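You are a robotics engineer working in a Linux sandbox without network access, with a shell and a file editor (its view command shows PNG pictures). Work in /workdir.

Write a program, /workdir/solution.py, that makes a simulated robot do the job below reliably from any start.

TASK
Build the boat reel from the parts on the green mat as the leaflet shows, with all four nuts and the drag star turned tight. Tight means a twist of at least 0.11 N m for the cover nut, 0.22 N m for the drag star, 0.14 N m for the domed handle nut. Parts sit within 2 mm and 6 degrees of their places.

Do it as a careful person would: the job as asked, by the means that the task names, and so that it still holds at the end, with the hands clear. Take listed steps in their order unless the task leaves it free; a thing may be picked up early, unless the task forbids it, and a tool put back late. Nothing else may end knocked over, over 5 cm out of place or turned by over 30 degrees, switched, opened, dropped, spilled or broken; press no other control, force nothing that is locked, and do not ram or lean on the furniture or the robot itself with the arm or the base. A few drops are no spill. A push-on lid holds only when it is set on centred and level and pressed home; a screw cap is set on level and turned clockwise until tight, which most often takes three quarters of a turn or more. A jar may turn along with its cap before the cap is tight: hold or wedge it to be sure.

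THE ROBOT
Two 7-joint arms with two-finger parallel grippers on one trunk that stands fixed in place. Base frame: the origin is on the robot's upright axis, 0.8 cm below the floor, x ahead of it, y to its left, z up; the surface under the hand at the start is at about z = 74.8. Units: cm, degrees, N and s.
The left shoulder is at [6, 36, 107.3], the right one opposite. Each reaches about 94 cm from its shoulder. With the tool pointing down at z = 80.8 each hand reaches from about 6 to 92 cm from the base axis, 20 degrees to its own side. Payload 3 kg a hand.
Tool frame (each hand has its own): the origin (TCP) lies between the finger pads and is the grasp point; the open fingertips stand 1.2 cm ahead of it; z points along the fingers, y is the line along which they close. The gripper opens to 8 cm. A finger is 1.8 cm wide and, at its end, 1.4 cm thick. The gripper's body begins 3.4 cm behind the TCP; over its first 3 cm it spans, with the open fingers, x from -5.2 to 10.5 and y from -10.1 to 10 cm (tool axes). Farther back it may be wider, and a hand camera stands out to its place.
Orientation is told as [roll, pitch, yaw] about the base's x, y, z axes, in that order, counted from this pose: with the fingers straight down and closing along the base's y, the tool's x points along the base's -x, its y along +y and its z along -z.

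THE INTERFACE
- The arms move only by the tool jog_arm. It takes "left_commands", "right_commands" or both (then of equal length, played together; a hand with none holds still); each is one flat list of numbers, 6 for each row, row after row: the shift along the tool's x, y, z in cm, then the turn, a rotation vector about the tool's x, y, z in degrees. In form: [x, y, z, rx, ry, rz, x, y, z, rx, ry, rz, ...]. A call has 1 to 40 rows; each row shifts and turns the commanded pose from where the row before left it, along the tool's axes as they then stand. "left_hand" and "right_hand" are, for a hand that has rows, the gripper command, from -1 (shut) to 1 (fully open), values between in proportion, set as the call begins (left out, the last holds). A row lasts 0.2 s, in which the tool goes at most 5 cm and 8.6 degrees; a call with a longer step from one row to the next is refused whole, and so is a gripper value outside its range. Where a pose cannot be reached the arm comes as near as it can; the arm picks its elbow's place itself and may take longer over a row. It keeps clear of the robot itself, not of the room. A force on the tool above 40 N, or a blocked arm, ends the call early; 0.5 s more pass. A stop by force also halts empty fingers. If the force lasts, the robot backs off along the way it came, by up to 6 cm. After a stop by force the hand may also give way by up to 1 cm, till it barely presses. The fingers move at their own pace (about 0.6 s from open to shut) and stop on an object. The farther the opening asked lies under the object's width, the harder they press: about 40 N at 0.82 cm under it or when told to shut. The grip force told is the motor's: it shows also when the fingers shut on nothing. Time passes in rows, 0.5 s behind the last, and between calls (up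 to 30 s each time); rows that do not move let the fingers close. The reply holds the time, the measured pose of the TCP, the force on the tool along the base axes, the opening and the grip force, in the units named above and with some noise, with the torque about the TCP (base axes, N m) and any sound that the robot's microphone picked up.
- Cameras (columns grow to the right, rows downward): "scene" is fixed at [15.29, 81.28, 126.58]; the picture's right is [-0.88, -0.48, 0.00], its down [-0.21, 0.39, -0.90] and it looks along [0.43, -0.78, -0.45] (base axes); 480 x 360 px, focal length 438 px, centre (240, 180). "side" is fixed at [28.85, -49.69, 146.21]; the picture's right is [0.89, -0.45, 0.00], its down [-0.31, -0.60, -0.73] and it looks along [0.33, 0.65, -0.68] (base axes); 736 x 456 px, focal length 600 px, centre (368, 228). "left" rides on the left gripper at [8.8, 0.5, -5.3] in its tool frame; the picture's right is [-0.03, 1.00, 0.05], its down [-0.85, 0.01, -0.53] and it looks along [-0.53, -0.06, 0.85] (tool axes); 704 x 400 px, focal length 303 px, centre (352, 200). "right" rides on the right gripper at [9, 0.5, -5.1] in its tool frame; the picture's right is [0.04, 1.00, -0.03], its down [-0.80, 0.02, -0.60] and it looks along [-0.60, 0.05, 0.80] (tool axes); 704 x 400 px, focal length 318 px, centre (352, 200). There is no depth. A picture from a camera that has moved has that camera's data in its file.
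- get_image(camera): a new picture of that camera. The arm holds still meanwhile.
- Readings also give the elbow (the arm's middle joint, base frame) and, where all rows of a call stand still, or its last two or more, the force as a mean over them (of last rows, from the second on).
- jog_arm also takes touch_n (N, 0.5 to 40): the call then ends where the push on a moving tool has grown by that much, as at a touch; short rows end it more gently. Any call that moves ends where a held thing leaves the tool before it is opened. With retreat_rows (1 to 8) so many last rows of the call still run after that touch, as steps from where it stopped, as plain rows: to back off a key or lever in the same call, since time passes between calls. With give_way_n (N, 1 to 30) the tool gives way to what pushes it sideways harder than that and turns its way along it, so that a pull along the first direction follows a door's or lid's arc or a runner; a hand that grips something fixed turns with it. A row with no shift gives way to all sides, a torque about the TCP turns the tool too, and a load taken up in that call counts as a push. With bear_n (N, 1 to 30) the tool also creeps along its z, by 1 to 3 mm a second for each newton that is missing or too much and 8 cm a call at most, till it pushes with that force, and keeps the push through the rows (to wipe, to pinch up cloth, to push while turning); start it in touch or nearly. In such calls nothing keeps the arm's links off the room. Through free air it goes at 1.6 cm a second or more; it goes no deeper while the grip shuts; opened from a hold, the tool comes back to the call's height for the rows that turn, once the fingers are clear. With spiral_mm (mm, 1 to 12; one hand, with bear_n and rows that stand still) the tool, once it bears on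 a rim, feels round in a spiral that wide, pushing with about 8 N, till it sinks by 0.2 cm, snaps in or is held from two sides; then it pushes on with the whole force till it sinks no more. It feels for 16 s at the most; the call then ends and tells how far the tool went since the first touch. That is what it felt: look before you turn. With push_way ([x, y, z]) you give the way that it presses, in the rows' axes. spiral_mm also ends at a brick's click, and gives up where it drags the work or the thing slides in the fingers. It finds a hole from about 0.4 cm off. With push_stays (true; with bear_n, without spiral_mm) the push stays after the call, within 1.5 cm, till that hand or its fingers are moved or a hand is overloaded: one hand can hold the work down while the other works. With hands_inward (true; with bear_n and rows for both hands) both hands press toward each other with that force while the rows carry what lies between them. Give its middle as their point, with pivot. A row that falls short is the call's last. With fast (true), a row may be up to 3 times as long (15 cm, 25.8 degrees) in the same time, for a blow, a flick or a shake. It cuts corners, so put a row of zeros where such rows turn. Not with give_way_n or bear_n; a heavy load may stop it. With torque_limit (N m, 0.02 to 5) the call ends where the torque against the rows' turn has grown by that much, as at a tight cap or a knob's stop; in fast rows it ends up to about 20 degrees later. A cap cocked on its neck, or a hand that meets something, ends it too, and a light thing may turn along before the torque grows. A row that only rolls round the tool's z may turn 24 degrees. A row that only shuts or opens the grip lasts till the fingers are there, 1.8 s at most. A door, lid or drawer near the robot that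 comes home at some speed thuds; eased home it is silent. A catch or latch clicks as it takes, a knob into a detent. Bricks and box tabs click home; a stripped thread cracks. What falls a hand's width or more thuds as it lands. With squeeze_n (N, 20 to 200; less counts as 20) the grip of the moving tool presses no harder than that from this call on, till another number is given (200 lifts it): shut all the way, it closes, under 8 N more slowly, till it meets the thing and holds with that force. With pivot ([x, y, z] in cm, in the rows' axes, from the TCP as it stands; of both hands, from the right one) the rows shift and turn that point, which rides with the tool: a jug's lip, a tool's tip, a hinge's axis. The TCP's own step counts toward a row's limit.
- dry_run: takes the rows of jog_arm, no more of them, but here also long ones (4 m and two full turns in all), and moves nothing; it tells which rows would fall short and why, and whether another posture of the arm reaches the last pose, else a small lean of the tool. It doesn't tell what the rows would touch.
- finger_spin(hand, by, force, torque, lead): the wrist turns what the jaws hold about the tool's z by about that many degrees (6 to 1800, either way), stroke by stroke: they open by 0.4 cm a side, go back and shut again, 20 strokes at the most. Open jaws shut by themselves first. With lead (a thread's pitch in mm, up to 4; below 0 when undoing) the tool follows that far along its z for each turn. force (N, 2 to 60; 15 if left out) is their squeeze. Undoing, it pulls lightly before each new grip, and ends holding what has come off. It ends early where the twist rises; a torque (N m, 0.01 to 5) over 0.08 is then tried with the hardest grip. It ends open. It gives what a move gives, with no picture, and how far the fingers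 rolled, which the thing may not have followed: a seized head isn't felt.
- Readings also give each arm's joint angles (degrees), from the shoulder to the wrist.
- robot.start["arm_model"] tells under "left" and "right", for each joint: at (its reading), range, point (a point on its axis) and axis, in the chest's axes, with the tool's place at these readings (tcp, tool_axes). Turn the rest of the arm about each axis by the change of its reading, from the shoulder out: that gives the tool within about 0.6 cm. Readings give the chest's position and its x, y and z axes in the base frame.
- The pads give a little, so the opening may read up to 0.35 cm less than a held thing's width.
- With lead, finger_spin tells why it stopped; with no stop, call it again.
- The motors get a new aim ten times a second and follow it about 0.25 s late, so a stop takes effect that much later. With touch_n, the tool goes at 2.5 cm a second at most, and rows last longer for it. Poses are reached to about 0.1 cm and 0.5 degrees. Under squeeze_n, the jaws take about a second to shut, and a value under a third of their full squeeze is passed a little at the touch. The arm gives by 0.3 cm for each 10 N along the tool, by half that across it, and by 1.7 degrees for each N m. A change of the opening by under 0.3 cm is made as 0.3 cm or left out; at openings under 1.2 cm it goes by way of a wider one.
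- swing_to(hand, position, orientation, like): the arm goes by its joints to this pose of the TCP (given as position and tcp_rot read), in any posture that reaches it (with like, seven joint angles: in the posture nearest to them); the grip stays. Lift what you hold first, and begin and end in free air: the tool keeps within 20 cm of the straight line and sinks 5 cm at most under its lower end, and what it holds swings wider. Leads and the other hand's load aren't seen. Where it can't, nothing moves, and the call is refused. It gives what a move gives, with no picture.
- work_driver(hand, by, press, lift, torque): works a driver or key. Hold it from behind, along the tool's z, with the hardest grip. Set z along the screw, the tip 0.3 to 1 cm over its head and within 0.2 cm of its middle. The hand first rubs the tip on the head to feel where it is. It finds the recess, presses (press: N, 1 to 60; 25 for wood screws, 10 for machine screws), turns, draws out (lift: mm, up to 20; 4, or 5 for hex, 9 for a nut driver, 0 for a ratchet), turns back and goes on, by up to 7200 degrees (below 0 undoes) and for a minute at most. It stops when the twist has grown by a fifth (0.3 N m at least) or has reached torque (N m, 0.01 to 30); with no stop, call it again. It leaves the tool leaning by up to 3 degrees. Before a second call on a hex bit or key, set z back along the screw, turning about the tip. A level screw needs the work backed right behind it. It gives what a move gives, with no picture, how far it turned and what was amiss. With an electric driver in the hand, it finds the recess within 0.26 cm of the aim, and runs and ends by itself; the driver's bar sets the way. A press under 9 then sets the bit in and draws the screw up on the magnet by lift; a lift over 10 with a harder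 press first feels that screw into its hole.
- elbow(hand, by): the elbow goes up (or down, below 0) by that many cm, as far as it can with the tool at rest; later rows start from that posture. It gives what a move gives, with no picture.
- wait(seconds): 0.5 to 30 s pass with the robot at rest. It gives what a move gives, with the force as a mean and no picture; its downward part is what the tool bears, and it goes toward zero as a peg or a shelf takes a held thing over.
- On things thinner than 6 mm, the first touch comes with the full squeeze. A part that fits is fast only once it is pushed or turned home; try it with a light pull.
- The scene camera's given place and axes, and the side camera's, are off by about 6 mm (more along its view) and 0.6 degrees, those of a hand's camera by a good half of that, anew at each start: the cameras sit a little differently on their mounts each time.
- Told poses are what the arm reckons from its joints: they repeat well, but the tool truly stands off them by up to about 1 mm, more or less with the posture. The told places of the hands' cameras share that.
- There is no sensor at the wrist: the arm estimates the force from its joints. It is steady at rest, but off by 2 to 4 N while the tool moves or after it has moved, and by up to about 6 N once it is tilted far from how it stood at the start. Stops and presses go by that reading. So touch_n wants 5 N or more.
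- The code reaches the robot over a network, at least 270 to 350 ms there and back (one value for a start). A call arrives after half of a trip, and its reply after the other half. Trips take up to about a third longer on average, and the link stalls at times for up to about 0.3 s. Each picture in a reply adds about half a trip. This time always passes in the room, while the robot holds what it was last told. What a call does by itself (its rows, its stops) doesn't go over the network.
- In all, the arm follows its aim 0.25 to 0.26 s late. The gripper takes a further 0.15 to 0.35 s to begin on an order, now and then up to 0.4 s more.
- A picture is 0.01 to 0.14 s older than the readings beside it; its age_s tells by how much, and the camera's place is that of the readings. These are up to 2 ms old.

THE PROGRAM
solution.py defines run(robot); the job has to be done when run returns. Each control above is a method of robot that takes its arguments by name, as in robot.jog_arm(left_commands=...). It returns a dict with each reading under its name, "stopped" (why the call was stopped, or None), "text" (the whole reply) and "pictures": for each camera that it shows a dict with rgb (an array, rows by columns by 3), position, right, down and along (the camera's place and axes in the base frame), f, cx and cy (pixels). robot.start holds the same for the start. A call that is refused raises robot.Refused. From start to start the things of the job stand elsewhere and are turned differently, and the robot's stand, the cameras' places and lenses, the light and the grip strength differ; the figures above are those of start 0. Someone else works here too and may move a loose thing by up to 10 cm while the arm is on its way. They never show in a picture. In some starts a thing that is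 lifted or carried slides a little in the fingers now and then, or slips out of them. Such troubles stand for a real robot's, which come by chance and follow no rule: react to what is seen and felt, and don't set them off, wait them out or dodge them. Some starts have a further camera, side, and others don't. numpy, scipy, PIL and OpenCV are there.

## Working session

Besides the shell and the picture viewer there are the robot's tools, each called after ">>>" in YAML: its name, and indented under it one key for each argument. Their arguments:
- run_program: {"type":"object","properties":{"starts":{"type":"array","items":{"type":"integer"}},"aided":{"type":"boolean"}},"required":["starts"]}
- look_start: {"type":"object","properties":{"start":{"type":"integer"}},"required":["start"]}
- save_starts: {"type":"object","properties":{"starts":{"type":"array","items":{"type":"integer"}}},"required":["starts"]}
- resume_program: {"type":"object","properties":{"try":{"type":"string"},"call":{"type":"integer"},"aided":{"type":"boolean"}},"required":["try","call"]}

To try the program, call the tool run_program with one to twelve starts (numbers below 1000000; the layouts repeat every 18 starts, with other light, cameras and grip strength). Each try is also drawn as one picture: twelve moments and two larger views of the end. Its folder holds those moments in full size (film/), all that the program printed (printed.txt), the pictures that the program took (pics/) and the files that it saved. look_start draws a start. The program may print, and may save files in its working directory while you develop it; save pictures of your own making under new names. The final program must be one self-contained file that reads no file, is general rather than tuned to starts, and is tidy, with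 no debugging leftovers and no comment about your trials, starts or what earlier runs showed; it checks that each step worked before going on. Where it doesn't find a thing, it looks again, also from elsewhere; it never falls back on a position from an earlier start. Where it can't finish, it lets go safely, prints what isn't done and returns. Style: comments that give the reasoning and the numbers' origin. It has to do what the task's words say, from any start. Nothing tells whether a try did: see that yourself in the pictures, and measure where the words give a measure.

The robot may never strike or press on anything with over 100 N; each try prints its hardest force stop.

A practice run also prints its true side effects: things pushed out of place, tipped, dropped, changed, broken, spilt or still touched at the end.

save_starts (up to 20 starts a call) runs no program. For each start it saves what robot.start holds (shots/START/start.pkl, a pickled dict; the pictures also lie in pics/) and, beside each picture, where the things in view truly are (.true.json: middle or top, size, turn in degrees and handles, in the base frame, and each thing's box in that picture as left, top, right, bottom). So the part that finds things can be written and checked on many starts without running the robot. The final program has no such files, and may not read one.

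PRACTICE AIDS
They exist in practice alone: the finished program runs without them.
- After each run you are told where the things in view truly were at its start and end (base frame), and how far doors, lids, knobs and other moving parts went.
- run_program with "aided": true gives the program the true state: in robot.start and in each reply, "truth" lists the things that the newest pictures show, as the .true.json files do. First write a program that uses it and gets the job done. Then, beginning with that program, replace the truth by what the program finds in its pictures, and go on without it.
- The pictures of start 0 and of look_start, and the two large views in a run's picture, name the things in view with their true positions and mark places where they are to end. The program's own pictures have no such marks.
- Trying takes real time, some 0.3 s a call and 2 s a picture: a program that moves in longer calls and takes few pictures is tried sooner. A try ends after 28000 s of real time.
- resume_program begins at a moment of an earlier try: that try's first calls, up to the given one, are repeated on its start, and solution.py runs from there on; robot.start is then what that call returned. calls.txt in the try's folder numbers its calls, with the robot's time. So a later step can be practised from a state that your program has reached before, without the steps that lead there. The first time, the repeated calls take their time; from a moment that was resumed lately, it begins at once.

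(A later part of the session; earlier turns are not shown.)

```bash
cd /workdir; cat src/85_screwing.py src/90_run.py
```

```text
# ---------------------------------------------------------------- screwing

class Screwing:
    """Turns a part down its thread in strokes of the wrist. Angles count clockwise from where a stroke begins."""

    def __init__(self, move, frame):
        self.move, self.part, self.arm = move, move.part, move.arm
        self.grasp = self.arm.load.pose.inverse()
        # A millimetre below the touch, the arm bears on the thread's start with about 3 N.
        self.foot = Pose((self.arm.pose * self.arm.load.pose).p - 0.1 * UP, frame.pose.R @ about_z(move.yaw))
        self.length = (self.part.thread.start - self.part.seat[2]) / self.part.thread.pitch * 360
        self.angle = self.turned = 0.0

    def arc(self, end, lead=0.0, step=22):
        """Tool poses from the present angle to another, sinking by lead for each turn."""
        # A row may turn 24 degrees if it only rolls the tool, else 8.6.
        rolls = norm(self.grasp.p[:2]) + norm(self.grasp.R[:2, 2]) < 1e-6
        poses = [self.foot * Pose((self.angle - angle) / 360 * lead * UP, about_z(-angle)) * self.grasp
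                 for angle in spaced(self.angle, end, step if rolls else min(step, 8))]
        return [self.arm.aim, *self.arm.between(self.arm.aim, poses[0]), *poses[1:]]  # the fingers move in the first row

    def stroke(self, end, step=22, **options):
        """Grips the part and turns it till the stroke ends or is stopped."""
        lead, before = self.part.thread.pitch * (self.turned < self.length), self.arm.pose.R
        self.arm.follow(self.arc(end, lead, step), opening=0, **options)
        by = wrap(-azimuth((self.arm.pose.R @ before.T)[:, 0]) - 140) + 140
        self.angle, self.turned = self.angle + by, self.turned + by
        self.foot.p[2] -= lead * by / 360
        debug('  stroke', round(by), round(self.turned), options, 'w %.2f' % self.arm.opening)  #DBG

    def takes(self):
        """Turns the part one stroke and tries it with a light pull; if it comes away, turns back with it."""
        self.stroke(self.move.stroke)
        self.arm.check_load()
        low = self.arm.pose.p[2]
        if not self.arm.shift(0.6 * UP, 0.1, touch_n=TOUCH) and self.arm.pose.p[2] < low + 0.2:
            return True
        self.foot.p[2] += 0.6
        self.arm.follow(self.arc(0))
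        return False

    def go_back(self):
        """Lets go and turns back as far as the part's shape allows."""
        grip, kind = self.move.grip, self.part.kind
        if self.arm.opening < 0.8:
            self.part.fell = True
            raise Lost('it is no longer between the fingers')
        # While it held the part, the hand was drawn onto the thread's axis along its closing line.
        across = self.arm.pose.R[:, 1]
        self.foot.p += 0.7 * across * (((self.arm.pose * self.grasp.inverse()).p - self.foot.p) @ across)
        self.arm.load, self.grasp = None, grip.pose
        back = (self.angle + 5) % kind.period - 5 if kind.period else 0.0
        self.arm.follow(self.arc(back), opening=2 * (kind.radius + norm(grip.hold.at)) + 0.7)
        self.angle = back

    def stalls(self, twist):
        """Whether three slow tries to turn on are all stopped by that twist; a single stop may be noise."""
        if self.angle > self.move.stroke - 30:
            self.go_back()
        end = self.angle + 30
        for _ in range(3):
            self.stroke(end, 1.5, torque_limit=twist)
            if self.angle > end - 3:
                return False
        return True

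    def tighten(self):
        """Runs the part down till it stalls. A stop by torque swings the wrist back, which loosens
        the part a little, so a plain turn comes last."""
        end, twist = self.move.stroke, self.part.thread.torque
        while self.turned < self.length + 2000:
            self.go_back()
            if self.part.kind is STAR:  # its twist grows by 0.02 N m a degree
                self.stroke(end, torque_limit=1.5 * twist)
                if self.angle < end - 3 and self.stalls(1.5 * twist):
                    self.stroke(self.angle + 3, 1.5)
                    return
            else:  # on a round nut the pads slip at 0.15 to 0.3 N m, by the grip's strength: tight, and harmless
                self.stroke(end)
                if self.turned > self.length + 360 and self.stalls(1.1 * twist):
                    self.go_back()
                    self.stroke(min(end, 110))
                    return
        raise Hopeless('it turns on without getting tight')


def screw_on(bench, move):
    """Starts the held part on its thread and turns it tight."""
    part = move.part
    for _ in range(4):
        frame = insert(bench, move)
        screwing = Screwing(move, frame)
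        if screwing.takes():
            break
    else:
        raise Failed('its thread does not take')
    part.body = part.seated(bench.frame, move.yaw)
    screwing.tighten()
    part.body = part.seated(bench.frame, move.yaw - screwing.angle)
    let_go(move)
    try:
        check_place(bench, move, frame)
    except Failed as error:
        raise Hopeless('it is fast on its thread short of its seat') from error


# ---------------------------------------------------------------- the job

AWKWARD = 16  # a plain move costs up to about 12


def set_aside(bench, part, worth=lambda move, spot: True):
    """Moves the part to a free place on the mat, if that can be done and is worth it."""
    for spot in free_spots(bench, part):
        move = plan(bench, part, spot)
        if move and worth(move, spot):
            take(bench, move)
            put_down(bench, move)
            return


def make_room(bench, part):
    """Takes off what lies on the part, sets it up if it has fallen over, and moves it if it stands
    where it will be hard to take."""
    if part.body is None:
        search_for(bench, part)
    if part.done:
        return
    upper = in_the_way(bench, part)
    if upper:
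        set_aside(bench, upper)
    cost = cost_ahead(bench, part, part.body)

    def easier(move, spot):
        moved = Body(part.kind.shape, Pose(spot, bench.frame.pose.R @ about_z(move.yaw)), part.body.scale)
        return max(move.cost, cost_ahead(bench, part, moved)) + 4 < cost

    if cost > AWKWARD:
        set_aside(bench, part, easier)
    if part.body is None:
        search_for(bench, part)


def mount(bench, part):
    debug('checkpoint', bench, bench.parts.index(part))  #DBG
    make_room(bench, part)
    if part.done:  # it had slipped from the fingers right into its place
        return
    move = plan(bench, part)
    if move is None:
        part.body, part.last_seen = None, part.body.pose.p
        raise Failed('no hand can get at it')
    take(bench, move)
    (screw_on if part.thread else place)(bench, move)
    part.done = True


def note_loss(bench):
    """Forgets where the part of the move under way is."""
    part = bench.move.part
    part.fell |= part.body is None
    part.last_seen, part.body = (part.body or bench.move.arm).pose.p, None


def tidy_up(bench):
    """After a step that failed: puts down what is held, and lifts the hand clear."""
    move = bench.move
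    if move and move.arm.load:
        put_down(bench, move)
    elif move and move.arm is bench.active:
        move.arm.grip(max(move.arm.opening, move.grip.width + LEAVE))
        move.arm.shift(4 * UP, 1.0)
    bench.move = None


def persist(bench, step, *arguments, tries=6):
    """Tries a step several times."""
    for left in reversed(range(tries)):
        try:
            tidy_up(bench)
            step(bench, *arguments)
            bench.move = None
            return
        except (Failed, bench.robot.Refused) as error:
            debug('FAILED', error)  #DBG
            if isinstance(error, Lost):
                note_loss(bench)
            if isinstance(error, Hopeless) or not left:
                raise Failed(error) from error


def withdraw(bench):
    """Leaves the hands empty and clear of the work."""
    arm = bench.active
    with contextlib.suppress(Failed):
        persist(bench, tidy_up, tries=2)
    if arm.load:  # no better place was found: lower it where it is
        arm.shift((bench.level - arm.pose.p[2]) * UP, 0.4, touch_n=TOUCH)
        let_go(bench.move)
    with contextlib.suppress(Failed):
        persist(bench, Bench.park, arm, tries=2)


def run(robot):
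    bench = Bench(robot)
    debug('bench', bench)  #DBG
    try:
        persist(bench, Bench.locate_frame, tries=2)
        persist(bench, take_stock, tries=2)
        for part in bench.parts:  # while the frame is bare, the hand gets nearest to it
            if part.body:
                with contextlib.suppress(Failed):  # it is tried again when the part's turn comes
                    persist(bench, make_room, part, tries=3)
        for part in bench.parts:
            persist(bench, mount, part)
        print('The reel is built.')
    except Failed as error:
        print(f'Stopped: {error}. Not done:', ', '.join(part.kind.name for part in bench.parts if not part.done))
    if bench.active:
        withdraw(bench)
```

```bash
cd /workdir; cat src/10_solids.py src/20_models.py
```

```text
# ---------------------------------------------------------------- solids and their edges
# An edge is a table with one row for each sample: point (3), tangent (3), and the side that
# is brighter when one walks along it, seen from above: 1 left, -1 right, 0 not known.

SAMPLE = 0.16  # spacing of the samples: some 3 px from 15 cm away
FAR = 2.5  # larger gaps than this are not worked out


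def line_edge(a, b, bright=0):
    a, b = np.array(a, float), np.array(b, float)
    n = int(np.clip(norm(b - a) / SAMPLE, 1, 16))
    t = (np.arange(n)[:, None] + 0.5) / n
    return np.c_[a + t * (b - a), np.tile(unit(b - a), (n, 1)), np.full(n, bright)]


def circle_edge(x, y, z, r, bright=0):
    n = int(np.clip(2 * math.pi * r / SAMPLE, 20, 90))
    a = np.arange(n) * 2 * math.pi / n
    c, s = np.cos(a), np.sin(a)
    return np.c_[x + r * c, y + r * s, np.full(n, z), -s, c, np.zeros(n), np.full(n, bright)]


def span(origin, step, low, high):
    """The range of t in which origin + t * step lies between low and high."""
    step = np.where(abs(step) < 1e-9, 1e-9, step)
    a, b = (low - origin) / step, (high - origin) / step
    return np.minimum(a, b), np.maximum(a, b)


def spaced(a, b, step):
    return np.linspace(a, b, math.ceil(np.max(abs(np.subtract(b, a))) / step) + 1)


def tapered_box(sections, step):
    """Points on the skin of a body whose cross sections (z, x0, x1, y0, y1) are rectangles."""
    slices = np.vstack([spaced(a, b, step) for a, b in zip(sections, sections[1:])])
    points = []
    for i, (z, x0, x1, y0, y1) in enumerate(slices):
        points += [(x, y, z) for x in spaced(x0, x1, step) for y in spaced(y0, y1, step)
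                   if i in (0, len(slices) - 1) or x in (x0, x1) or y in (y0, y1)]
    return np.unique(np.round(points, 3), axis=0)


class Rod:
    """An upright cylinder with bores (x, y, radius). `show` names the edges that a picture
    has: t(op rim), b(ottom rim), s(ides), h(oles); capitals where the top is the brighter side."""

    def __init__(self, r, z0, z1, show='', at=(0, 0), bores=()):
        self.r, self.z0, self.z1, self.show = r, z0, z1, show
        self.at, self.bores = np.array(at, float)[:2], bores

    def edges(self, eye):
        out = []
        if 't' in self.show.lower():
            out.append(circle_edge(*self.at, self.z1, self.r, int('T' in self.show)))
        if 'b' in self.show:
            out.append(circle_edge(*self.at, self.z0, self.r))
        if 'h' in self.show.lower():
            out += [circle_edge(x, y, self.z1, r, -int('H' in self.show)) for x, y, r in self.bores]
        way = eye[:2] - self.at
        if 's' in self.show and norm(way) > 1.2 * self.r:
            half = math.degrees(math.acos(self.r / norm(way)))
            for side in (-half, half):
                x, y = self.at + self.r * heading(azimuth(way) + side)[:2]
                out.append(line_edge((x, y, self.z0), (x, y, self.z1)))
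        return out

    def hides(self, points, eye):
        ray = eye - points
        t0, t1 = np.clip(span(points[:, 2], ray[:, 2], self.z0 + 0.004, self.z1 - 0.004), 0, 1)
        start, flat = points[:, :2], ray[:, :2]
        t = np.clip(((self.at - start) * flat).sum(1) / np.maximum((flat * flat).sum(1), 1e-9), t0, t1)
        hit = (t1 > t0) & (norm(start + t[:, None] * flat - self.at) < self.r - 0.004)
        for x, y, r in self.bores:
            hit &= np.maximum(norm(start + t0[:, None] * flat - (x, y)),
                              norm(start + t1[:, None] * flat - (x, y))) > r + 0.004
        return hit

    def distance(self, points):
        side = norm(points[..., :2] - self.at) - self.r
        end = abs(points[..., 2] - (self.z0 + self.z1) / 2) - (self.z1 - self.z0) / 2
        return np.hypot(np.maximum(side, 0), np.maximum(end, 0)) + np.minimum(np.maximum(side, end), 0)

    def surface(self, step):
        return np.vstack([circle_edge(*self.at, z, self.r)[::2, :3] for z in spaced(self.z0, self.z1, step)])


class Block:
    """A box between two corners; `show` 't' if its top rim is seen."""

    def __init__(self, low, high, show=''):
        self.low, self.high, self.show = np.array(low, float), np.array(high, float), show

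    def edges(self, eye):
        (x0, y0, _), (x1, y1, z) = self.low, self.high
        return outline([(x0, y0), (x1, y0), (x1, y1), (x0, y1)], z).edges(eye) if self.show else []

    def hides(self, points, eye):
        t0, t1 = span(points, eye - points, self.low + 0.004, self.high - 0.004)
        return np.maximum(t0.max(1), 0) < np.minimum(t1.min(1), 1)

    def distance(self, points):
        d = abs(points - (self.low + self.high) / 2) - (self.high - self.low) / 2
        return norm(np.maximum(d, 0)) + np.minimum(d.max(-1), 0)

    def surface(self, step):
        (x0, y0, z0), (x1, y1, z1) = self.low, self.high
        return tapered_box([(z0, x0, x1, y0, y1), (z1, x0, x1, y0, y1)], step)


class Lines:
    """Edges that are seen but have no bulk."""

    def __init__(self, rows):
        self.rows = rows

    def edges(self, eye):
        return self.rows

    def hides(self, points, eye):
        return np.zeros(len(points), bool)

    def distance(self, points):
        return np.full(points.shape[:-1], np.inf)

    def surface(self, step):
        return np.vstack(self.rows)[::3, :3]


def outline(corners, z, bright=0):
    """A closed level polygon."""
    corners = [(x, y, z) for x, y, *_ in corners]
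    return Lines([line_edge(a, b, bright) for a, b in zip(corners, corners[1:] + corners[:1])])


class Shape(list):
    """A list of solids, with points on its skin and the upright cylinder that bounds it."""

    def __init__(self, solids):
        super().__init__(solids)
        self.skin = np.vstack([solid.surface(0.5) for solid in solids])
        self.bound = Rod(norm(self.skin[:, :2]).max() + 0.01, self.skin[:, 2].min(), self.skin[:, 2].max())


class Body:
    """A shape at a pose, in a size."""

    def __init__(self, shape, pose, scale=1.0):
        self.shape, self.pose, self.scale = shape, pose, scale

    def at(self, pose):
        return Body(self.shape, pose, self.scale)

    def point(self, local):
        return self.pose(np.asarray(local, float) * self.scale)

    def local(self, points):
        return (np.asarray(points) - self.pose.p) @ self.pose.R / self.scale

    def hides(self, points, eye):
        points, eye = self.local(points), self.local(eye)
        hidden = self.shape.bound.hides(points, eye)
        return np.any([solid.hides(points, eye) for solid in self.shape], axis=0) if hidden.any() else hidden

    @property
    def skin(self):
        return self.point(self.shape.skin)

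    @property
    def middle(self):
        return self.point([0, 0, self.shape.bound.z1 / 2])

    def gap(self, points):
        """The least distance to the points, below 0 inside; FAR at the most."""
        top = self.pose.p[2] + self.shape.bound.z1 + self.shape.bound.r * norm(self.pose.R[2, :2])
        points = self.local(points[points[:, 2] < top + FAR])
        points = points[self.shape.bound.distance(points) < FAR]
        return min(FAR, *(solid.distance(points).min() * self.scale for solid in self.shape)) if len(points) else FAR

    def edges(self, view, others=()):
        """The edge samples, in the body's own axes, that the view can see."""
        eye = view.pose.p
        rows = np.vstack([edge for solid in self.shape for edge in solid.edges(self.local(eye))])
        rows = rows[view.shows(self.point(rows[:, :3]))]
        for body in (self, *others):
            rows = rows[~body.hides(self.point(rows[:, :3]), eye)]
        return rows


# ---------------------------------------------------------------- the reel's parts
# Sizes were measured from close pictures and are those of a reel whose posts stand 4.28 cm from
# its axis; the whole kit comes a few percent larger or smaller, which the fit of the frame
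# tells. Each shape has its origin under its middle, z up, x toward the reel's foot.

POSTS = [heading(a)[:2] * 4.28 for a in (0, 115, -115)]
SHAFT = (-2.62, 0.0)  # the drive shaft stands opposite the foot

FRAME = Shape([
    Rod(1.49, 2.3, 2.72, 'TH', bores=[(0, 0, 1.15)]),  # the bearing's cup
    Rod(5.17, 2.25, 2.38, 'TH', bores=[(0, 0, 4.84)]), Rod(5.1, 0.5, 2.3),  # the side plate with its bright rim
    *(Rod(0.447, 2.35, 7.6, 'Ts', post) for post in POSTS), *(Rod(0.235, 7.6, 11.5, 's', post) for post in POSTS),
    Block((4.55, -1.2, 2), (5.6, 1.2, 7.15)), Block((5.3, -3.3, 3), (6.2, 3.3, 5.65)),  # the foot
    Block((-5.94, -6.13, 0), (7.92, 6.13, 0.51), 't'), Block((6.09, -3.74, 0), (7.21, 3.74, 6.1), 't')])  # the stand


class Hold:
    """A way to grip a part: its width there, the fingertips' height over its foot, the grip's
    middle, and the tool's yaws against the part if not all will do."""

    def __init__(self, width, tips, at=(0, 0), closing=None):
        self.width, self.tips, self.at, self.closing = width, tips, at, closing


class Kind:
    """A sort of part.

    rims: (height, radii) of the circles that it is first recognised by; `mark` is their middle.
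    paint: (radius, height) of a ring on its top, whose colour tells it from others.
    holds: the first is for fitting it; the others only do for moving it about the mat.
    period: degrees after which it looks the same; None if it is round.
    """

    def __init__(self, name, solids, rims, paint, colour, *holds, mark=(0, 0), period=None):
        self.name, self.shape, self.colour, self.period = name, Shape(solids), colour, period
        self.mark, self.radii = np.array([*mark, rims[0]]), rims[1]
        self.paint = circle_edge(*mark, paint[1] + 0.01, paint[0])[:, :3]
        self.holds, self.radius, self.height = holds, self.shape.bound.r, self.shape.bound.z1
        self.fallen = Shape([Rod(s.r, s.z0, s.z1, 'tbsh', s.at, s.bores) if isinstance(s, Rod) and s.z1 - s.z0 > 0.25 else s
                             for s in solids])  # on its side it shows all its rims

    @property
    def spin(self):
        """How far a fit may turn it about its axis."""
        return 5.0 if self.period else 0.0

    def turns(self, step=3):
        """The turns about its axis in which it looks different."""
        return [about_z(yaw) for yaw in np.arange(0, self.period or 1, step)]


def ring(r, height, bore, show='TsH'):
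    return Rod(r, 0, height, show, bores=[(0, 0, bore)])


def star_shape():
    corners = [heading(72 * k) * r + heading(72 * k + 90) * w
               for k in range(5) for r, w in ((0.65, -0.47), (2.66, -0.235), (2.66, 0.235))]
    arms = [Rod(w, 0.3, 1.0, '', heading(72 * k) * r) for k in range(5) for r, w in ((1.3, 0.38), (1.9, 0.3), (2.4, 0.24))]
    return [Rod(1.05, 0, 0.5), ring(0.78, 1.0, 0.515, 'H'), outline(corners, 1.0), *arms]


def handle_shape():
    slot = [(0.42 * math.cos(a), np.clip(0.42 * math.sin(a), -0.29, 0.29)) for a in np.arange(16) * math.pi / 8]
    shape = [Block((-1.04, -0.8, 0), (1.04, 0.8, 0.6), 't'), outline(slot, 0.6, -1), Block((-5, -0.5, 0), (5, 0.5, 0.3))]
    for end in (-1, 1):
        shape += [outline([(end * 1.0, -0.69), (end * 5.06, -0.52), (end * 5.06, 0.52), (end * 1.0, 0.69)], 0.3),
                  Rod(0.6, 0.3, 1.6, '', (end * 4.59, 0)), Rod(0.8, 1.6, 2.6, '', (end * 4.59, 0)),
                  Rod(0.98, 2.6, 2.68, 't', (end * 4.59, 0)), Rod(0.7, 2.68, 3.0, '', (end * 4.59, 0))]
    return shape


BEARING = Kind('bearing', [ring(1.09, 1.0, 0.5), Rod(1.0, 0.99, 1.0, 'H', bores=[(0, 0, 0.9)]),
                           Rod(0.66, 0.99, 1.0, 'T', bores=[(0, 0, 0.6)])],
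               (1.0, [1.1, 0.5]), (0.78, 1.0), 'red', Hold(2.2, 0.52))
SPOOL = Kind('spool', [Rod(0.47, 0, 1.0), Rod(3.57, 1.02, 1.08, 't'), Rod(3.18, 1.1, 4.7, 's'), Rod(3.57, 4.7, 4.76, 't'),
                       Rod(0.71, 4.8, 4.98, 't'), Rod(0.475, 4.98, 7.02, 's'), Rod(0.4, 7.02, 7.1, 't')],
             (4.76, [3.55]), (2.5, 4.8), 'gold', Hold(0.94, 5.3))
BRIDGE = Kind('bridge', [Rod(5.13, 0, 0.4, 'tH', bores=[(0, 0, 0.5)] + [(*p, 0.27) for p in POSTS]),
                         Rod(0.47, 0.4, 5.8, 'st', SHAFT), Rod(0.3, 5.8, 6.4, '', SHAFT),
                         Rod(0.24, 6.4, 7.35, 's', SHAFT)],
              (0.4, [5.13, 0.5]), (3.5, 0.4), 'steel', Hold(0.94, 4.0, SHAFT), period=360)
RATCHET = Kind('ratchet wheel', [ring(1.28, 0.4, 0.5, 'h'),
                                 outline([heading(30 * k + a) * r for k in range(12) for r, a in ((1.53, 0), (1.3, 2.8))], 0.4)],
               (0.4, [1.42]), (0.9, 0.4), 'dark', Hold(2.75, -0.4), period=30)
PINION = Kind('pinion', [ring(0.77, 1.5, 0.49, 'tH')], (1.5, [0.77, 0.49]), (0.62, 1.5), 'steel', Hold(1.56, 0.7))
GEAR = Kind('drive gear', [ring(1.84, 1.0, 0.5, 'tH')], (1.0, [1.82, 0.5]), (1.2, 1.0), 'gold', Hold(3.54, 0.3))
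DISC = Kind('drag disc', [ring(1.59, 0.2, 0.52, 'th')], (0.2, [1.6]), (1.1, 0.2), 'dark', Hold(3.2, -0.4))
PLATE = Kind('pressure plate', [Rod(1.48, 0, 0.18, 't'), Rod(0.71, 0.18, 0.86, 'tH', bores=[(0, 0, 0.5)])],
             (0.18, [1.48]), (1.15, 0.18), 'steel', Hold(1.42, 0.3))
COVER = Kind('gear cover', [Rod(5.12, 0, 2.6, 'tsh', bores=[(*SHAFT, 0.78)] + [(*p, 0.26) for p in POSTS]),
                            Rod(1.08, 2.6, 3.77, 'Ts')],
             (2.6, [5.12]), (3.6, 2.6), 'blue', Hold(2.16, 2.85), period=360)
NUT = Kind('cover nut', [Rod(0.6, 0, 0.3), Rod(0.85, 0.3, 1.2, 'tH', bores=[(0, 0, 0.26)])],
           (1.2, [0.85, 0.26]), (0.56, 1.2), 'steel', Hold(1.66, 0.25))
SLEEVE = Kind('spacer sleeve', [ring(0.745, 1.67, 0.51, 'tsbH')], (1.67, [0.745, 0.51]), (0.63, 1.67), 'steel', Hold(1.48, 0.5))
STAR = Kind('drag star', star_shape(), (1.0, [0.515]), (0.7, 1.0), 'gold',
            Hold(4.2, 0.25, (0.55, 0), (90, 270)),  # one pad on an arm's end, one between two arms
            period=72)
HANDLE = Kind('handle', handle_shape(), (2.68, [0.98]), (0.5, 3.0), 'dark',
              Hold(1.6, 0.12, closing=(0, 180)), Hold(1.9, 1.7, (4.59, 0)), mark=(4.59, 0), period=180)
CAP = Kind('handle nut', [Rod(1.0, 0, 1.25, 'ts'), Rod(0.6, 1.25, 1.46)], (1.25, [1.0]), (0.6, 1.35), 'gold', Hold(1.94, 0.25))


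# ---------------------------------------------------------------- the hand
# Cross sections (z, x0, x1, y0, y1) in the tool frame; a finger's y counts from its pad.

TIP = 1.2  # the fingertips stand this far ahead of the TCP
FINGER_TIP = [(TIP, -0.9, 0.9, 0, 1.3), (-0.6, -0.9, 0.9, 0, 1.35)]
FINGER_NECK = [(-0.6, -1.05, 1.05, 0.7, 1.6), (-2.3, -1.05, 1.05, 1.6, 2.7), (-3.6, -1.05, 1.05, 1.2, 2.7)]
FINGER = np.vstack([tapered_box(FINGER_TIP, 0.35), tapered_box(FINGER_NECK, 0.45)])
HOUSING = np.vstack([
    tapered_box([(-3.4, -1.5, 1.5, -9.9, 9.9), (-4.3, -1.85, 1.85, -10.2, 10.2)], 0.45),
    tapered_box([(-4.3, -1.85, 1.85, -10.2, 10.2), (-12.6, -2.0, 2.0, -10.4, 10.4)], 0.9),
    tapered_box([(-4.3, -1.9, 1.9, -3.0, 3.0), (-9.4, -3.1, 3.1, -3.0, 3.0)], 0.7),  # it thickens toward the wrist
    tapered_box([(-4.5, -5.2, -2.0, -1.6, 1.6), (-8.2, -5.2, -2.0, -1.6, 1.6)], 0.5),  # box at the back
    tapered_box([(-4.4, 7.7, 11.4, -1.6, 1.6), (-8.0, 7.7, 11.4, -1.6, 1.6)], 0.5),  # camera
    tapered_box([(-6.5, 7.0, 9.0, -0.5, 0.5), (-9.4, 2.5, 5.0, -0.5, 0.5)], 0.5),  # its stalk
    tapered_box([(-10.5, -4.6, 4.6, -8.5, 8.5), (-16, -4.6, 4.6, -8.5, 8.5), (-17, -6, 6, -6, 6), (-27, -6, 6, -6, 6)], 2.5)])
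SIGHT = spaced((7.5, 0.4, -4.4), (2.2, 0.1, -0.7), 0.5)  # the camera's line of sight toward the pads


def finger_points(opening):
    return np.vstack([(FINGER + (0, opening / 2, 0)) * (1, side, 1) for side in (-1, 1)])


def finger_pieces(opening):
    """Corners of convex pieces that cover the two fingers."""
    return [np.array([(x, side * (opening / 2 + y), z) for z, *across in piece
                      for x in across[:2] for y in across[2:]])
            for side in (-1, 1) for piece in (FINGER_TIP, FINGER_NECK)]


def pad_seams(opening):
    """The lines where the black pads meet the light fingers, and the fingers' ends, as the hand's
    own camera sees them."""
    rows = []
    for side in (-1, 1):
        front, back = side * (opening / 2 + 0.94), side * (opening / 2 + 0.8)
        rows += [line_edge((0.87, front, 0.65), (0.87, front, -0.55), side),
                 line_edge((0.75, back, -0.62), (-0.75, back, -0.62), side),
                 line_edge((0.87, side * (opening / 2 + 0.1), 0.93), (0.87, side * (opening / 2 + 1.25), 0.93))]
    return Shape([Lines(rows)])
```

```bash
cd /workdir; cat src/30_vision.py src/35_search.py src/37_finding.py
```

```text
# ---------------------------------------------------------------- pictures and model fitting

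def sample(image, uv):
    """Bilinear samples of an image at pixel places of any shape (..., 2)."""
    flat = np.asarray(uv, np.float32).reshape(-1, 2)
    grid = np.resize(flat, (len(flat) // 512 + 1, 512, 2))  # cv2.remap wants short rows
    out = cv2.remap(image, grid, None, cv2.INTER_LINEAR, borderMode=cv2.BORDER_REPLICATE)
    return out.reshape(-1, *image.shape[2:])[:len(flat)].reshape(np.shape(uv)[:-1] + image.shape[2:])


def edge_field(image, blur, faint):
    """Edge directions as doubled angles; their length goes from 0 (plain) through 0.5 (faint) to 1."""
    image = np.log(cv2.GaussianBlur(image, (0, 0), blur) + 25)  # so an edge is as strong in dim light as in bright
    gx = cv2.Sobel(image, cv2.CV_32F, 1, 0, scale=1 / 8)
    gy = cv2.Sobel(image, cv2.CV_32F, 0, 1, scale=1 / 8)
    xx, yy, xy = (gx * gx).mean(2), (gy * gy).mean(2), (gx * gy).mean(2)
    return np.dstack([xx - yy, 2 * xy]) / (xx + yy + faint ** 2)[..., None]


class Camera:
    """A hand camera. `correction` is how it truly sits against its told pose, `white` its
    colour cast and exposure."""

    def __init__(self, mount):
        self.told_mount, self.correction, self.white = mount, Pose(), np.zeros(3)

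    @property
    def mount(self):
        return self.told_mount * self.correction


# Middle and spread of log(R/G) and log(B/G) against the stand's grey, and of log(G) against the mat.
COLOURS = {'mat': [(-0.37, -0.27, -0.1), (0.07, 0.1, 0.35)], 'gold': [(0.26, -0.87, 0.3), (0.09, 0.27, 0.3)],
           'steel': [(0.03, -0.06, 0.55), (0.06, 0.07, 0.25)], 'dark': [(0.04, -0.05, -0.68), (0.06, 0.08, 0.25)],
           'red': [(0.63, -0.1, -0.2), (0.18, 0.08, 0.35)], 'blue': [(-0.28, 0.47, -0.38), (0.12, 0.13, 0.35)]}


def told_pose(picture):
    axes = np.array([picture['right'], picture['down'], picture['along']]).T
    return Pose(picture['position'], Rotation.from_matrix(axes).as_matrix())


class View:
    """One picture of a hand camera, prepared for edge work."""

    def __init__(self, picture, camera, opening):
        self.camera, self.told, self.f = camera, told_pose(picture), picture['f']
        self.centre = np.array([picture['cx'], picture['cy']]) - 0.5
        self.tool = self.told * camera.told_mount.inverse()
        self.opening = opening
        self.rgb = np.asarray(picture['rgb'])
        self.smooth = cv2.GaussianBlur(self.rgb.astype(np.float32), (0, 0), 0.6)
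        self.clear = np.zeros(self.rgb.shape[:2], np.uint8)
        self.clear[3:-3, 3:-3] = 1
        for piece in finger_pieces(opening):
            hull = cv2.convexHull(np.rint(self.project(self.tool(piece))).astype(np.int32))
            cv2.fillConvexPoly(self.clear, hull, 0)
            cv2.polylines(self.clear, [hull], True, 0, 5)
        self.fields = {}

    @property
    def pose(self):
        return self.told * self.camera.correction

    def project(self, points):
        pose = self.pose
        q = (np.asarray(points) - pose.p) @ pose.R
        return q[..., :2] / np.maximum(q[..., 2:], 0.5) * self.f + self.centre

    def rays(self, uv):
        R = self.pose.R
        return unit((np.asarray(uv, float) - self.centre) / self.f @ R[:, :2].T + R[:, 2])

    def shows(self, points):
        """Which points fall into the picture and not behind a finger."""
        return sample(self.clear, self.project(points)) > 0

    def with_fingers(self):
        """The same view with the fingers not masked."""
        view = copy.copy(self)
        view.clear = np.pad(np.ones_like(self.clear)[3:-3, 3:-3], 3)
        return view

    def tints(self, points):
        red, green, blue = np.moveaxis(np.log(sample(self.smooth, self.project(points)) + 8), -1, 0)
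        return np.stack([red - green, blue - green, green], -1) - self.camera.white

    def unlike(self, points, colour):
        """By how many spreads the picture at these points differs from the colour."""
        middle, spread = COLOURS[colour]
        return norm((self.tints(points) - middle) / spread)

    def visible(self, points, bodies):
        points = points[self.shows(points)]
        for body in bodies:
            points = points[~body.hides(points, self.pose.p)]
        return points

    def field(self, blur):
        if blur not in self.fields:  # a step of about a tenth in brightness counts as faint
            self.fields[blur] = edge_field(self.smooth, blur, 0.03 / (0.5 + blur))
        return self.fields[blur]

    def trace(self, body, rows):
        """Pixel places of edge samples, and their normals toward the edge's left side."""
        uv = self.project(body.point(rows[:, :3]))
        along = unit(self.project(body.point(rows[:, :3] + 0.01 * rows[:, 3:6])) - uv)
        return uv, np.c_[along[:, 1], -along[:, 0]]

    def agreement(self, uv, normal, blur):
        """1 where the picture has an edge with that normal, 0 where plain, -1 where one crosses."""
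        doubled = np.stack([normal[..., 0] ** 2 - normal[..., 1] ** 2,
                            2 * normal[..., 0] * normal[..., 1]], -1)
        return (sample(self.field(blur), uv) * doubled).sum(-1)

    def nearest_edges(self, uv, normal, bright, reach):
        """How far along each normal the likeliest edge lies, in px, and a weight for it."""
        steps = np.arange(-reach - 1, reach + 1.01, 0.25)
        sideways = np.c_[-normal[:, 1], normal[:, 0]]
        grid = (uv[:, None, None] + steps[None, :, None, None] * normal[:, None, None]
                + np.array([-1.0, 0, 1.0])[None, None, :, None] * sideways[:, None, None])
        profile = sample(self.smooth, grid).mean(2)
        profile /= profile.mean(1, keepdims=True) + 25
        slope = ndimage.gaussian_filter1d(profile, 2.0, axis=1, order=1, mode='nearest') * 4
        strength = np.sqrt((slope ** 2).mean(2))
        strength *= slope.mean(2) * bright[:, None] >= 0
        inner = strength[:, 1:-1]
        peaks = inner * (inner >= strength[:, :-2]) * (inner > strength[:, 2:]) * (abs(steps[1:-1]) <= reach)
        i = np.arange(len(uv))
        best = (np.sqrt(peaks) * np.exp(-(steps[1:-1] / reach) ** 2)).argmax(1)
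        a, b, c = strength[i, best], strength[i, best + 1], strength[i, best + 2]
        offset = steps[best + 1] + 0.125 * np.clip((c - a) / np.maximum(2 * b - a - c, 1e-9), -1, 1)
        return offset, np.clip((peaks[i, best] - 0.012) / 0.05, 0, 1)


def match(body, views, others=()):
    """How well the body's edges lie on the pictures' edges: about 0.8 if it is there, 0 if not."""
    scores = []
    for view in views:
        rows = body.edges(view, others)
        if len(rows):  # from close by, more blur evens out teeth and knurls
            blur = 0.6 if norm(view.pose.p - body.pose.p) > 19 else 1.0
            scores.append(view.agreement(*view.trace(body, rows), blur))
    scores = np.concatenate(scores) if scores else []
    return float(np.sum(scores) / (len(scores) + 5))


def adjust(scene, spread, reaches, guess=0.0):
    """Least squares on edge distances. scene(x) lists (view, body, others) for the unknowns x,
    which are expected within `spread` of 0. Returns x and its covariance."""
    spread = np.asarray(spread, float)
    x, normal_matrix = np.zeros(len(spread)) + guess, np.diag(spread ** -2.0)
    for reach in reaches:
        found = []
        for view, body, others in scene(x):
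            rows = body.edges(view, others)
            uv, normal = view.trace(body, rows)
            found.append((rows, normal, *view.nearest_edges(uv, normal, rows[:, 6], reach)))

        def across(y):
            return np.concatenate([(view.project(body.point(rows[:, :3])) * normal).sum(1)
                                   for (view, body, _), (rows, normal, _, _) in zip(scene(y), found)])

        here = across(x)
        jacobian = np.array([(across(x + 1e-3 * e) - here) / 1e-3 for e in np.eye(len(x))]).T
        offset = np.concatenate([f[2] for f in found])
        strength = np.concatenate([f[3] for f in found])
        step = np.zeros(len(x))
        for width in np.geomspace(reach, max(0.4, reach / 5), 6):
            weight = strength / (1 + ((offset - jacobian @ step) / width) ** 2) ** 2 / 0.5 ** 2
            normal_matrix = jacobian.T @ (jacobian * weight[:, None]) + np.diag(spread ** -2.0)
            step = np.linalg.solve(normal_matrix, jacobian.T @ (weight * offset) - x / spread ** 2)
        x = x + step
    return x, np.linalg.inv(normal_matrix)


def refine(body, views, others=(), rise=0.0, lean=0.0, spin=0.0, grow=0.0, reaches=(3, 2, 1.5), riders=()):
    """Fits the body to the views. It may always shift sideways; rise (cm), lean and spin (degrees)
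    and grow (share of its size) say how far it may change in those ways. Riders move with it."""
    spread = np.array([1.0, 1.0, rise, lean, lean, spin, grow])
    free = spread > 0

    def changed(x):
        y = np.zeros(7)
        y[free] = x
        R = body.pose.R @ turn(y[3:6])
        return Body(body.shape, Pose(body.pose.p + y[:3], R), body.scale * (1 + y[6]))

    def scene(x):
        trial = changed(x)
        group = [trial] + [rider.at(trial.pose * body.pose.inverse() * rider.pose) for rider in riders]
        return [(view, one, [*others, *(rest for rest in group if rest is not one)]) for view in views for one in group]

    return changed(adjust(scene, spread[free], reaches)[0])


def grid(reach, step, heights=(0,)):
    """Shifts on a level square grid."""
    line = np.arange(-int(reach / step), int(reach / step) + 1) * step
    return np.array(list(itertools.product(line, line, heights)))


def raster(corner, size, cell):
    """The points of a level square as rows and columns."""
    x, y = np.meshgrid(np.arange(0, size, cell), np.arange(0, size, cell))
    return np.dstack([x, y, np.zeros_like(x)]) + corner


def scan(bodies, views, shifts, others=(), blur=1.0):
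    """Tries each of the bodies at each shift; returns the best match and the body so placed."""
    best = (-np.inf, bodies[0])
    for body in bodies:
        total, count = np.zeros(len(shifts)), 5
        for view in views:
            rows = body.edges(view, others)
            rows = rows[::len(rows) * len(shifts) // 200000 + 1]
            uv = view.project(body.point(rows[:, :3])[None] + shifts[:, None])
            total += (view.agreement(uv, view.trace(body, rows)[1], blur) * sample(view.clear, uv)).sum(1)
            count += len(rows)
        if total.max() / count > best[0]:
            best = (total.max() / count, body.at(body.pose.moved(shifts[total.argmax()])))
    return best


class Plan:
    """A view redrawn as seen from straight above. Level circles at any height are circles in it."""

    def __init__(self, view, level, middle, half, cell):
        self.view, self.eye, self.level, self.cell = view, view.pose.p, level, cell
        self.corner = np.array([middle[0] - half, middle[1] - half, level])
        points = raster(self.corner, 2 * half, cell)
        field = edge_field(sample(view.smooth, view.project(points)), 0.6, 0.03)
        self.field = cv2.split(field * view.shows(points)[..., None])

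    def circles(self, z, radii, least, most=12):
        """(score, middle) of the places where concentric circles of these radii lie at height z."""
        grown = (self.eye[2] - self.level) / (self.eye[2] - z)
        radii = np.array(radii) * grown / self.cell
        n = int(radii.max()) + 2
        y, x = np.mgrid[-n:n + 1, -n:n + 1]
        rings = [np.maximum(0, 1 - abs(np.hypot(x, y) - r)) for r in radii]
        kernel, angle = np.mean([r / r.sum() for r in rings], axis=0), 2 * np.arctan2(y, x)
        score = (cv2.filter2D(self.field[0], -1, kernel * np.cos(angle), borderType=cv2.BORDER_CONSTANT)
                 + cv2.filter2D(self.field[1], -1, kernel * np.sin(angle), borderType=cv2.BORDER_CONSTANT))
        peaks = (score >= cv2.dilate(score, np.ones((9, 9)))) & (score > least)
        found = [(score[y, x], self.eye + (self.corner + (x * self.cell, y * self.cell, 0) - self.eye) / grown)
                 for y, x in np.argwhere(peaks)]
        return sorted(found, key=lambda f: -f[0])[:most]


def find_frame(view, level):
    """The reel's frame in one view, as (match, body). Its size stands in for the unknown height."""
    plan = Plan(view, level + 2.4, (65, view.pose.p[1] / 3), 45, 0.15)
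    seeds = [(score, middle, scale) for scale in np.arange(0.88, 1.1, 0.02)
             for score, middle in plan.circles(level + 2.4, np.array([5.17, 4.84]) * scale, 0.15, 2)]
    best = (0.0, None)
    for _, middle, scale in sorted(seeds, key=lambda seed: -seed[0])[:6]:
        turned = [Body(FRAME, Pose(middle - 2.4 * scale * UP, about_z(yaw)), scale) for yaw in range(0, 360, 5)]
        body = refine(scan(turned, [view], grid(0, 1))[1], [view], spin=5, grow=0.03)
        best = max(best, (match(body, [view]), body), key=lambda b: b[0])
    return best


def calibrated(camera, views, rough):
    """Sets the camera's correction and returns the frame. The hand's known shifts between the views give
    the frame's size and the camera's turn; the fingers in the pictures give the camera's place."""
    def scene(x):
        camera.correction = Pose(x[:3], turn(x[3:6]))
        frame = Body(FRAME, Pose(rough.pose.p + x[6:9], about_z(rough.pose.yaw + x[9])), rough.scale + x[10])
        return [(view, frame, ()) for view in views] + fingers

    # The told camera pose is too far off for one edge search, so each thing is first found alone.
    camera.correction = Pose()
    fingers = [(view.with_fingers(), Body(pad_seams(view.opening), view.tool), ()) for view in views]
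    shifts = grid(1.2, 0.06, np.arange(-1.2, 1.21, 0.06)) @ views[0].tool.R.T
    shift = shifts[sum(contrasts(view, seams, shifts) for view, seams, _ in fingers).argmax()]
    marks = [np.array([(*post, z) for post in POSTS for z in (2.4, 9)])] * len(views)
    marks += [np.array([(0, y, 0) for y in (-4, 4)])] * len(views)
    alone = [refine(scan([rough], [view], grid(2.0, 0.2, np.arange(-2, 2.1, 0.5)), blur=1.5)[1], [view],
                    rise=1, lean=1, spin=3, grow=0.03, reaches=(5, 3, 2, 1.5)) for view in views]
    alone += [seams.at(seams.pose.moved(shift)) for _, seams, _ in fingers]
    seen = [view.project(body.point(points)) for view, body, points in zip(views * 2, alone, marks)]
    spread = np.array([0.4] * 3 + [0.5] * 3 + [1, 1, 1, 2, 0.04])

    def misfit(x):
        return np.concatenate([(view.project(body.point(points)) - uv).ravel()
                               for (view, body, _), points, uv in zip(scene(x), marks, seen)] + [x / spread])

    guess = optimize.least_squares(misfit, np.zeros(11), loss='soft_l1').x
    return scene(adjust(scene, spread, (2.5, 1.5, 1.5), guess)[0])[0][1]


def contrasts(view, body, shifts):
    """For each shift of the body, how large a step in brightness, of the right sign, its edges have."""
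    rows, image, total = body.edges(view)[::2], np.log(view.smooth + 25), np.zeros(len(shifts))
    for row, normal in zip(rows, view.trace(body, rows)[1]):
        uv = view.project(body.point(row[:3]) + shifts)
        rise = sample(image, uv + 1.5 * normal) - sample(image, uv - 1.5 * normal)
        total += np.clip((rise * row[6] if row[6] else abs(rise)).mean(1), -0.4, 0.4) * sample(view.clear, uv)
    return total


# ---------------------------------------------------------------- finding things on the table

def balance(camera, views, frame):
    """Sets the camera's white from the stand's grey base and the mat round it."""
    base = frame.point([(x, y, 0.52) for x in np.arange(-5, 7, 0.5) for y in (-5.6, 5.6)])
    mat = frame.pose([heading(angle) * r for angle in range(0, 360, 6) for r in (10, 12, 14)])
    camera.white = np.zeros(3)
    grey, green = (np.median(np.vstack([view.tints(view.visible(points, [frame])) for view in views]), axis=0)
                   for points in (base, mat))
    camera.white = np.array([*grey[:2], green[2]])


class Ground:
    """A map of the table: where the bare green mat was seen, and how far each place is off the mat."""
    CELL, HALF = 0.25, 55

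    def __init__(self, frame, views):
        self.corner, self.level = frame.pose.p[:2] - self.HALF, frame.pose.p[2]
        self.points = raster([*self.corner, self.level], 2 * self.HALF, self.CELL)
        self.green = np.zeros(self.points.shape[:2], np.float32)
        self.update(views)
        mat = np.argwhere((self.room > 0.6) & (norm(self.points - frame.pose.p) < 42))[:, ::-1].astype(np.int32)
        if len(mat) * self.CELL ** 2 < 300:
            raise Failed('the green mat was not found')
        corners = np.rint(cv2.boxPoints(cv2.minAreaRect(mat))).astype(np.int32)
        inside = cv2.fillConvexPoly(np.zeros(self.green.shape, np.uint8), corners, 1)
        off_mat = ndimage.distance_transform_edt(1 - inside) - ndimage.distance_transform_edt(inside)
        self.off_mat = (off_mat * self.CELL).astype(np.float32)

    def update(self, views):
        """Each place gets the share of the views that see it green; those from straight above count most."""
        total, green = np.full_like(self.green, 1e-3), self.green * 1e-3
        for view in views:
            weight = view.shows(self.points) * np.exp(-(norm(self.points[..., :2] - view.pose.p[:2]) / 13) ** 2)
            total += weight
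            green += weight * (view.unlike(self.points, 'mat') < 3)
        self.green = green / total
        self.room = (ndimage.distance_transform_edt(self.green > 0.4) * self.CELL).astype(np.float32)

    def beyond(self, points):
        """How far the points are outside the mat's edge; below 0 on it."""
        return sample(self.off_mat, (points[..., :2] - self.corner) / self.CELL)

    def free(self, points):
        """How far the points are from the nearest place that is not bare mat."""
        return sample(self.room, (points[..., :2] - self.corner) / self.CELL)

    def spots(self, radius, known):
        """Places where something of about that size, and not a known body, covers the mat; the likeliest first."""
        covered, width = (1 - self.green) * (self.off_mat < 0), 0.6 * radius / self.CELL
        for body in known:
            hull = cv2.convexHull(np.rint((body.skin[:, :2] - self.corner) / self.CELL).astype(np.int32))
            cv2.fillConvexPoly(covered, hull, 0)
            cv2.polylines(covered, [hull], True, 0, 3)
        blob = cv2.GaussianBlur(covered, (0, 0), width) - 1.5 * cv2.GaussianBlur(covered, (0, 0), 2.5 * width)
        peaks = (blob >= cv2.dilate(blob, np.ones((7, 7)))) & (blob > 0.1)
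        return self.points[peaks][np.argsort(-blob[peaks])]


def raised_points(views, ground):
    """Marks that stand above the table beside the mat, each placed by two views."""
    sift, found, points = cv2.SIFT_create(600), [], [np.zeros((0, 3))]
    for view in views:
        keys, looks = sift.detectAndCompute(cv2.cvtColor(view.rgb, cv2.COLOR_RGB2GRAY), view.clear)
        if len(keys) > 2:
            found.append((view.pose.p, view.rays([key.pt for key in keys]), looks))
    for (a, rays_a, looks_a), (b, rays_b, looks_b) in itertools.combinations(found, 2):
        pairs = [(m.queryIdx, m.trainIdx) for m, second in cv2.BFMatcher().knnMatch(looks_a, looks_b, k=2)
                 if m.distance < 0.75 * second.distance]
        if pairs:
            u, v = rays_a[[i for i, _ in pairs]], rays_b[[j for _, j in pairs]]
            across = np.cross(u, v)
            depth = (np.cross(b - a, v) * across).sum(1) / np.maximum(norm(across), 1e-6) ** 2
            meet = (norm(across) > 0.15) & (abs(unit(across) @ (b - a)) < 0.3) & (depth > 8) & (depth < 60)
            points.append((a + u * depth[:, None])[meet])
    points = np.unique(np.round(np.vstack(points), 1), axis=0)
    return points[(points[:, 2] > ground.level + 1.5) & (ground.beyond(points) > 0)]


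def find_leaflets(views, ground):
    """The leaflets are printed boards, 31 cm tall, that lean back by 31 degrees: planes through many marks."""
    points, boards = raised_points(views, ground), []
    while len(points) >= 15:
        planes = []
        for yaw in range(-45, 46):
            axes = about_z(yaw) @ turn([0, 31, 0])
            depths = np.sort(points @ axes[:, 0])
            counts = np.searchsorted(depths, depths + 0.6) - np.arange(len(depths))
            planes.append((counts.max(), yaw, depths[counts.argmax()] + 0.3, axes))
        count, _, depth, axes = max(planes)
        if count < 15:
            break
        local = points @ axes
        low, high = np.percentile(local[abs(local[:, 0] - depth) < 0.3], [2, 98], axis=0)
        foot = axes @ (depth, 0, (ground.level - depth * axes[2, 0]) / axes[2, 2])
        board = Body(Shape([Block((0, low[1] - 5, 0), (3, high[1] + 5, 33))]), Pose(foot, axes))  # 5 cm of blank margin
        edge = board.point(spaced((0, low[1], 0), (0, high[1], 0), 1))
        if ground.beyond(edge).min() > -1.5 and min((high - low)[1:]) > 5:
            boards.append(board)
        points = points[abs(local[:, 0] - depth) > 2]
    return boards


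def nearest_views(views, points, others, most=3):
    """The nearest views that show nearly all of the points."""
    views = sorted(views, key=lambda view: norm(view.pose.p - points[0]))
    return list(itertools.islice((view for view in views if len(view.visible(points, others)) > 0.7 * len(points)), most))


def likeness(kind, body, views, others):
    """How well the body's edges and colour fit: about 0.8 where the part is, under 0.4 elsewhere."""
    if body.shape is kind.fallen:  # of its side's colour, all that is known is that it is not the mat's
        return match(body, views, others) - 0.3 * np.mean([view.unlike(body.middle, 'mat') < 2 for view in views])
    unlike = np.concatenate([view.unlike(view.visible(body.point(kind.paint), [body, *others]), kind.colour)
                             for view in views])
    off_colour = np.percentile(unlike, 35) if len(unlike) > 5 else 0
    sharpness = 0.7 if kind is RATCHET else 1.0  # its teeth are too fine for the pixels
    return match(body, views, others) / sharpness - np.clip(0.08 * (off_colour - 2.5), 0, 0.5)


def toothed(body, view):
    """Near 1 if 14 teeth show round the top's rim: this tells the pinion from the sleeve and the nuts."""
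    rim = body.point([heading(angle) * 0.79 + body.shape.bound.z1 * UP for angle in np.arange(112) * 360 / 112])
    waves = abs(np.fft.rfft(view.tints(rim)[:, 2])) ** 2
    return waves[14] / waves[8:21].sum()


def examined(kind, body, views, others, lean):
    """(likeness, body) after a fit to the views."""
    body = refine(body, views, others, rise=0.3, lean=lean, spin=kind.spin)
    # Each posture of the arm puts its view up to a millimetre off.
    alone = [refine(body, [view], others, reaches=(2, 1.5)) for view in views]
    score = np.mean([likeness(kind, own, [view], others) - max(0, norm(own.pose.p - body.pose.p) - 0.1)
                     for own, view in zip(alone, views)]) - 0.1 * (len(views) < 2)
    if kind in (PINION, SLEEVE, NUT) and body.shape is kind.shape:
        teeth = max(toothed(own, view) for own, view in zip(alone, views))
        score -= np.clip((0.5 - teeth) * (1 if kind is PINION else -1), 0, 0.3)
    return score, body


def level_finds(kind, feet, plans, frame, others):
    """(likeness, body) for the places where the part may stand level, its foot at one of these heights."""
    scale, seeds, finds = frame.scale, [], []
    for plan, foot in itertools.product(plans, feet):
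        for score, mark in plan.circles(frame.pose.p[2] + (foot + kind.mark[2]) * scale, np.array(kind.radii) * scale, 0.2):
            if np.percentile(plan.view.unlike(mark + (kind.paint - kind.mark) * scale, kind.colour), 35) < 4:
                seeds.append((score, mark))
    seeds.sort(key=lambda seed: -seed[0])
    turns = kind.turns() + [R @ about_z(180) for R in kind.turns() if kind is HANDLE]
    while seeds and len(finds) < 14:
        mark = seeds[0][1]
        seeds = [seed for seed in seeds if norm(seed[1] - mark) > 0.7]
        views = nearest_views([plan.view for plan in plans], mark + (kind.paint - kind.mark) * scale, [frame])
        if views:
            bodies = [Body(kind.shape, Pose(mark - R @ kind.mark * scale, R), scale) for R in turns]
            finds.append(examined(kind, scan(bodies, views, grid(0.3, 0.1))[1], views, others, 3))
            if finds[-1][0] > 0.6:  # the seeds for other heights of the same thing lie close by
                seeds = [seed for seed in seeds if norm(seed[1] - mark) > 1.5]
    return finds


def leaning_find(kind, spot, views, frame, others):
    """(likeness, body) of the part as it would lean or lie on its side near the spot."""
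    views = nearest_views(views, spot + grid(1, 1, [1]), [frame], 4)
    if not views:
        return 0.0, None
    tilts = (0, 20, 40, 90) if kind.height > 0.55 * kind.radius or kind is HANDLE else (0, 20, 40)
    leans = [turn(heading(way) * tilt) for tilt in tilts for way in range(0, 360 if tilt else 1, 600 // max(tilt, 20) + 8)]
    bodies = []
    for lean, spin in itertools.product(leans, kind.turns(max(12, (kind.period or 0) / 12))):
        body = Body(kind.shape if lean[2, 2] > 0.5 else kind.fallen, Pose(R=lean @ spin), frame.scale)
        bodies.append(body.at(body.pose.moved(spot - (*body.middle[:2], body.skin[:, 2].min()))))
    reach = 0.6 + 0.5 * kind.radius
    body = scan(bodies, views, grid(reach, reach / 9, (0, 0.5)), others, 1.5)[1]
    return examined(kind, refine(body, views, others, 0.3, 10, kind.spin, reaches=(5, 4)), views, others, 10)
```

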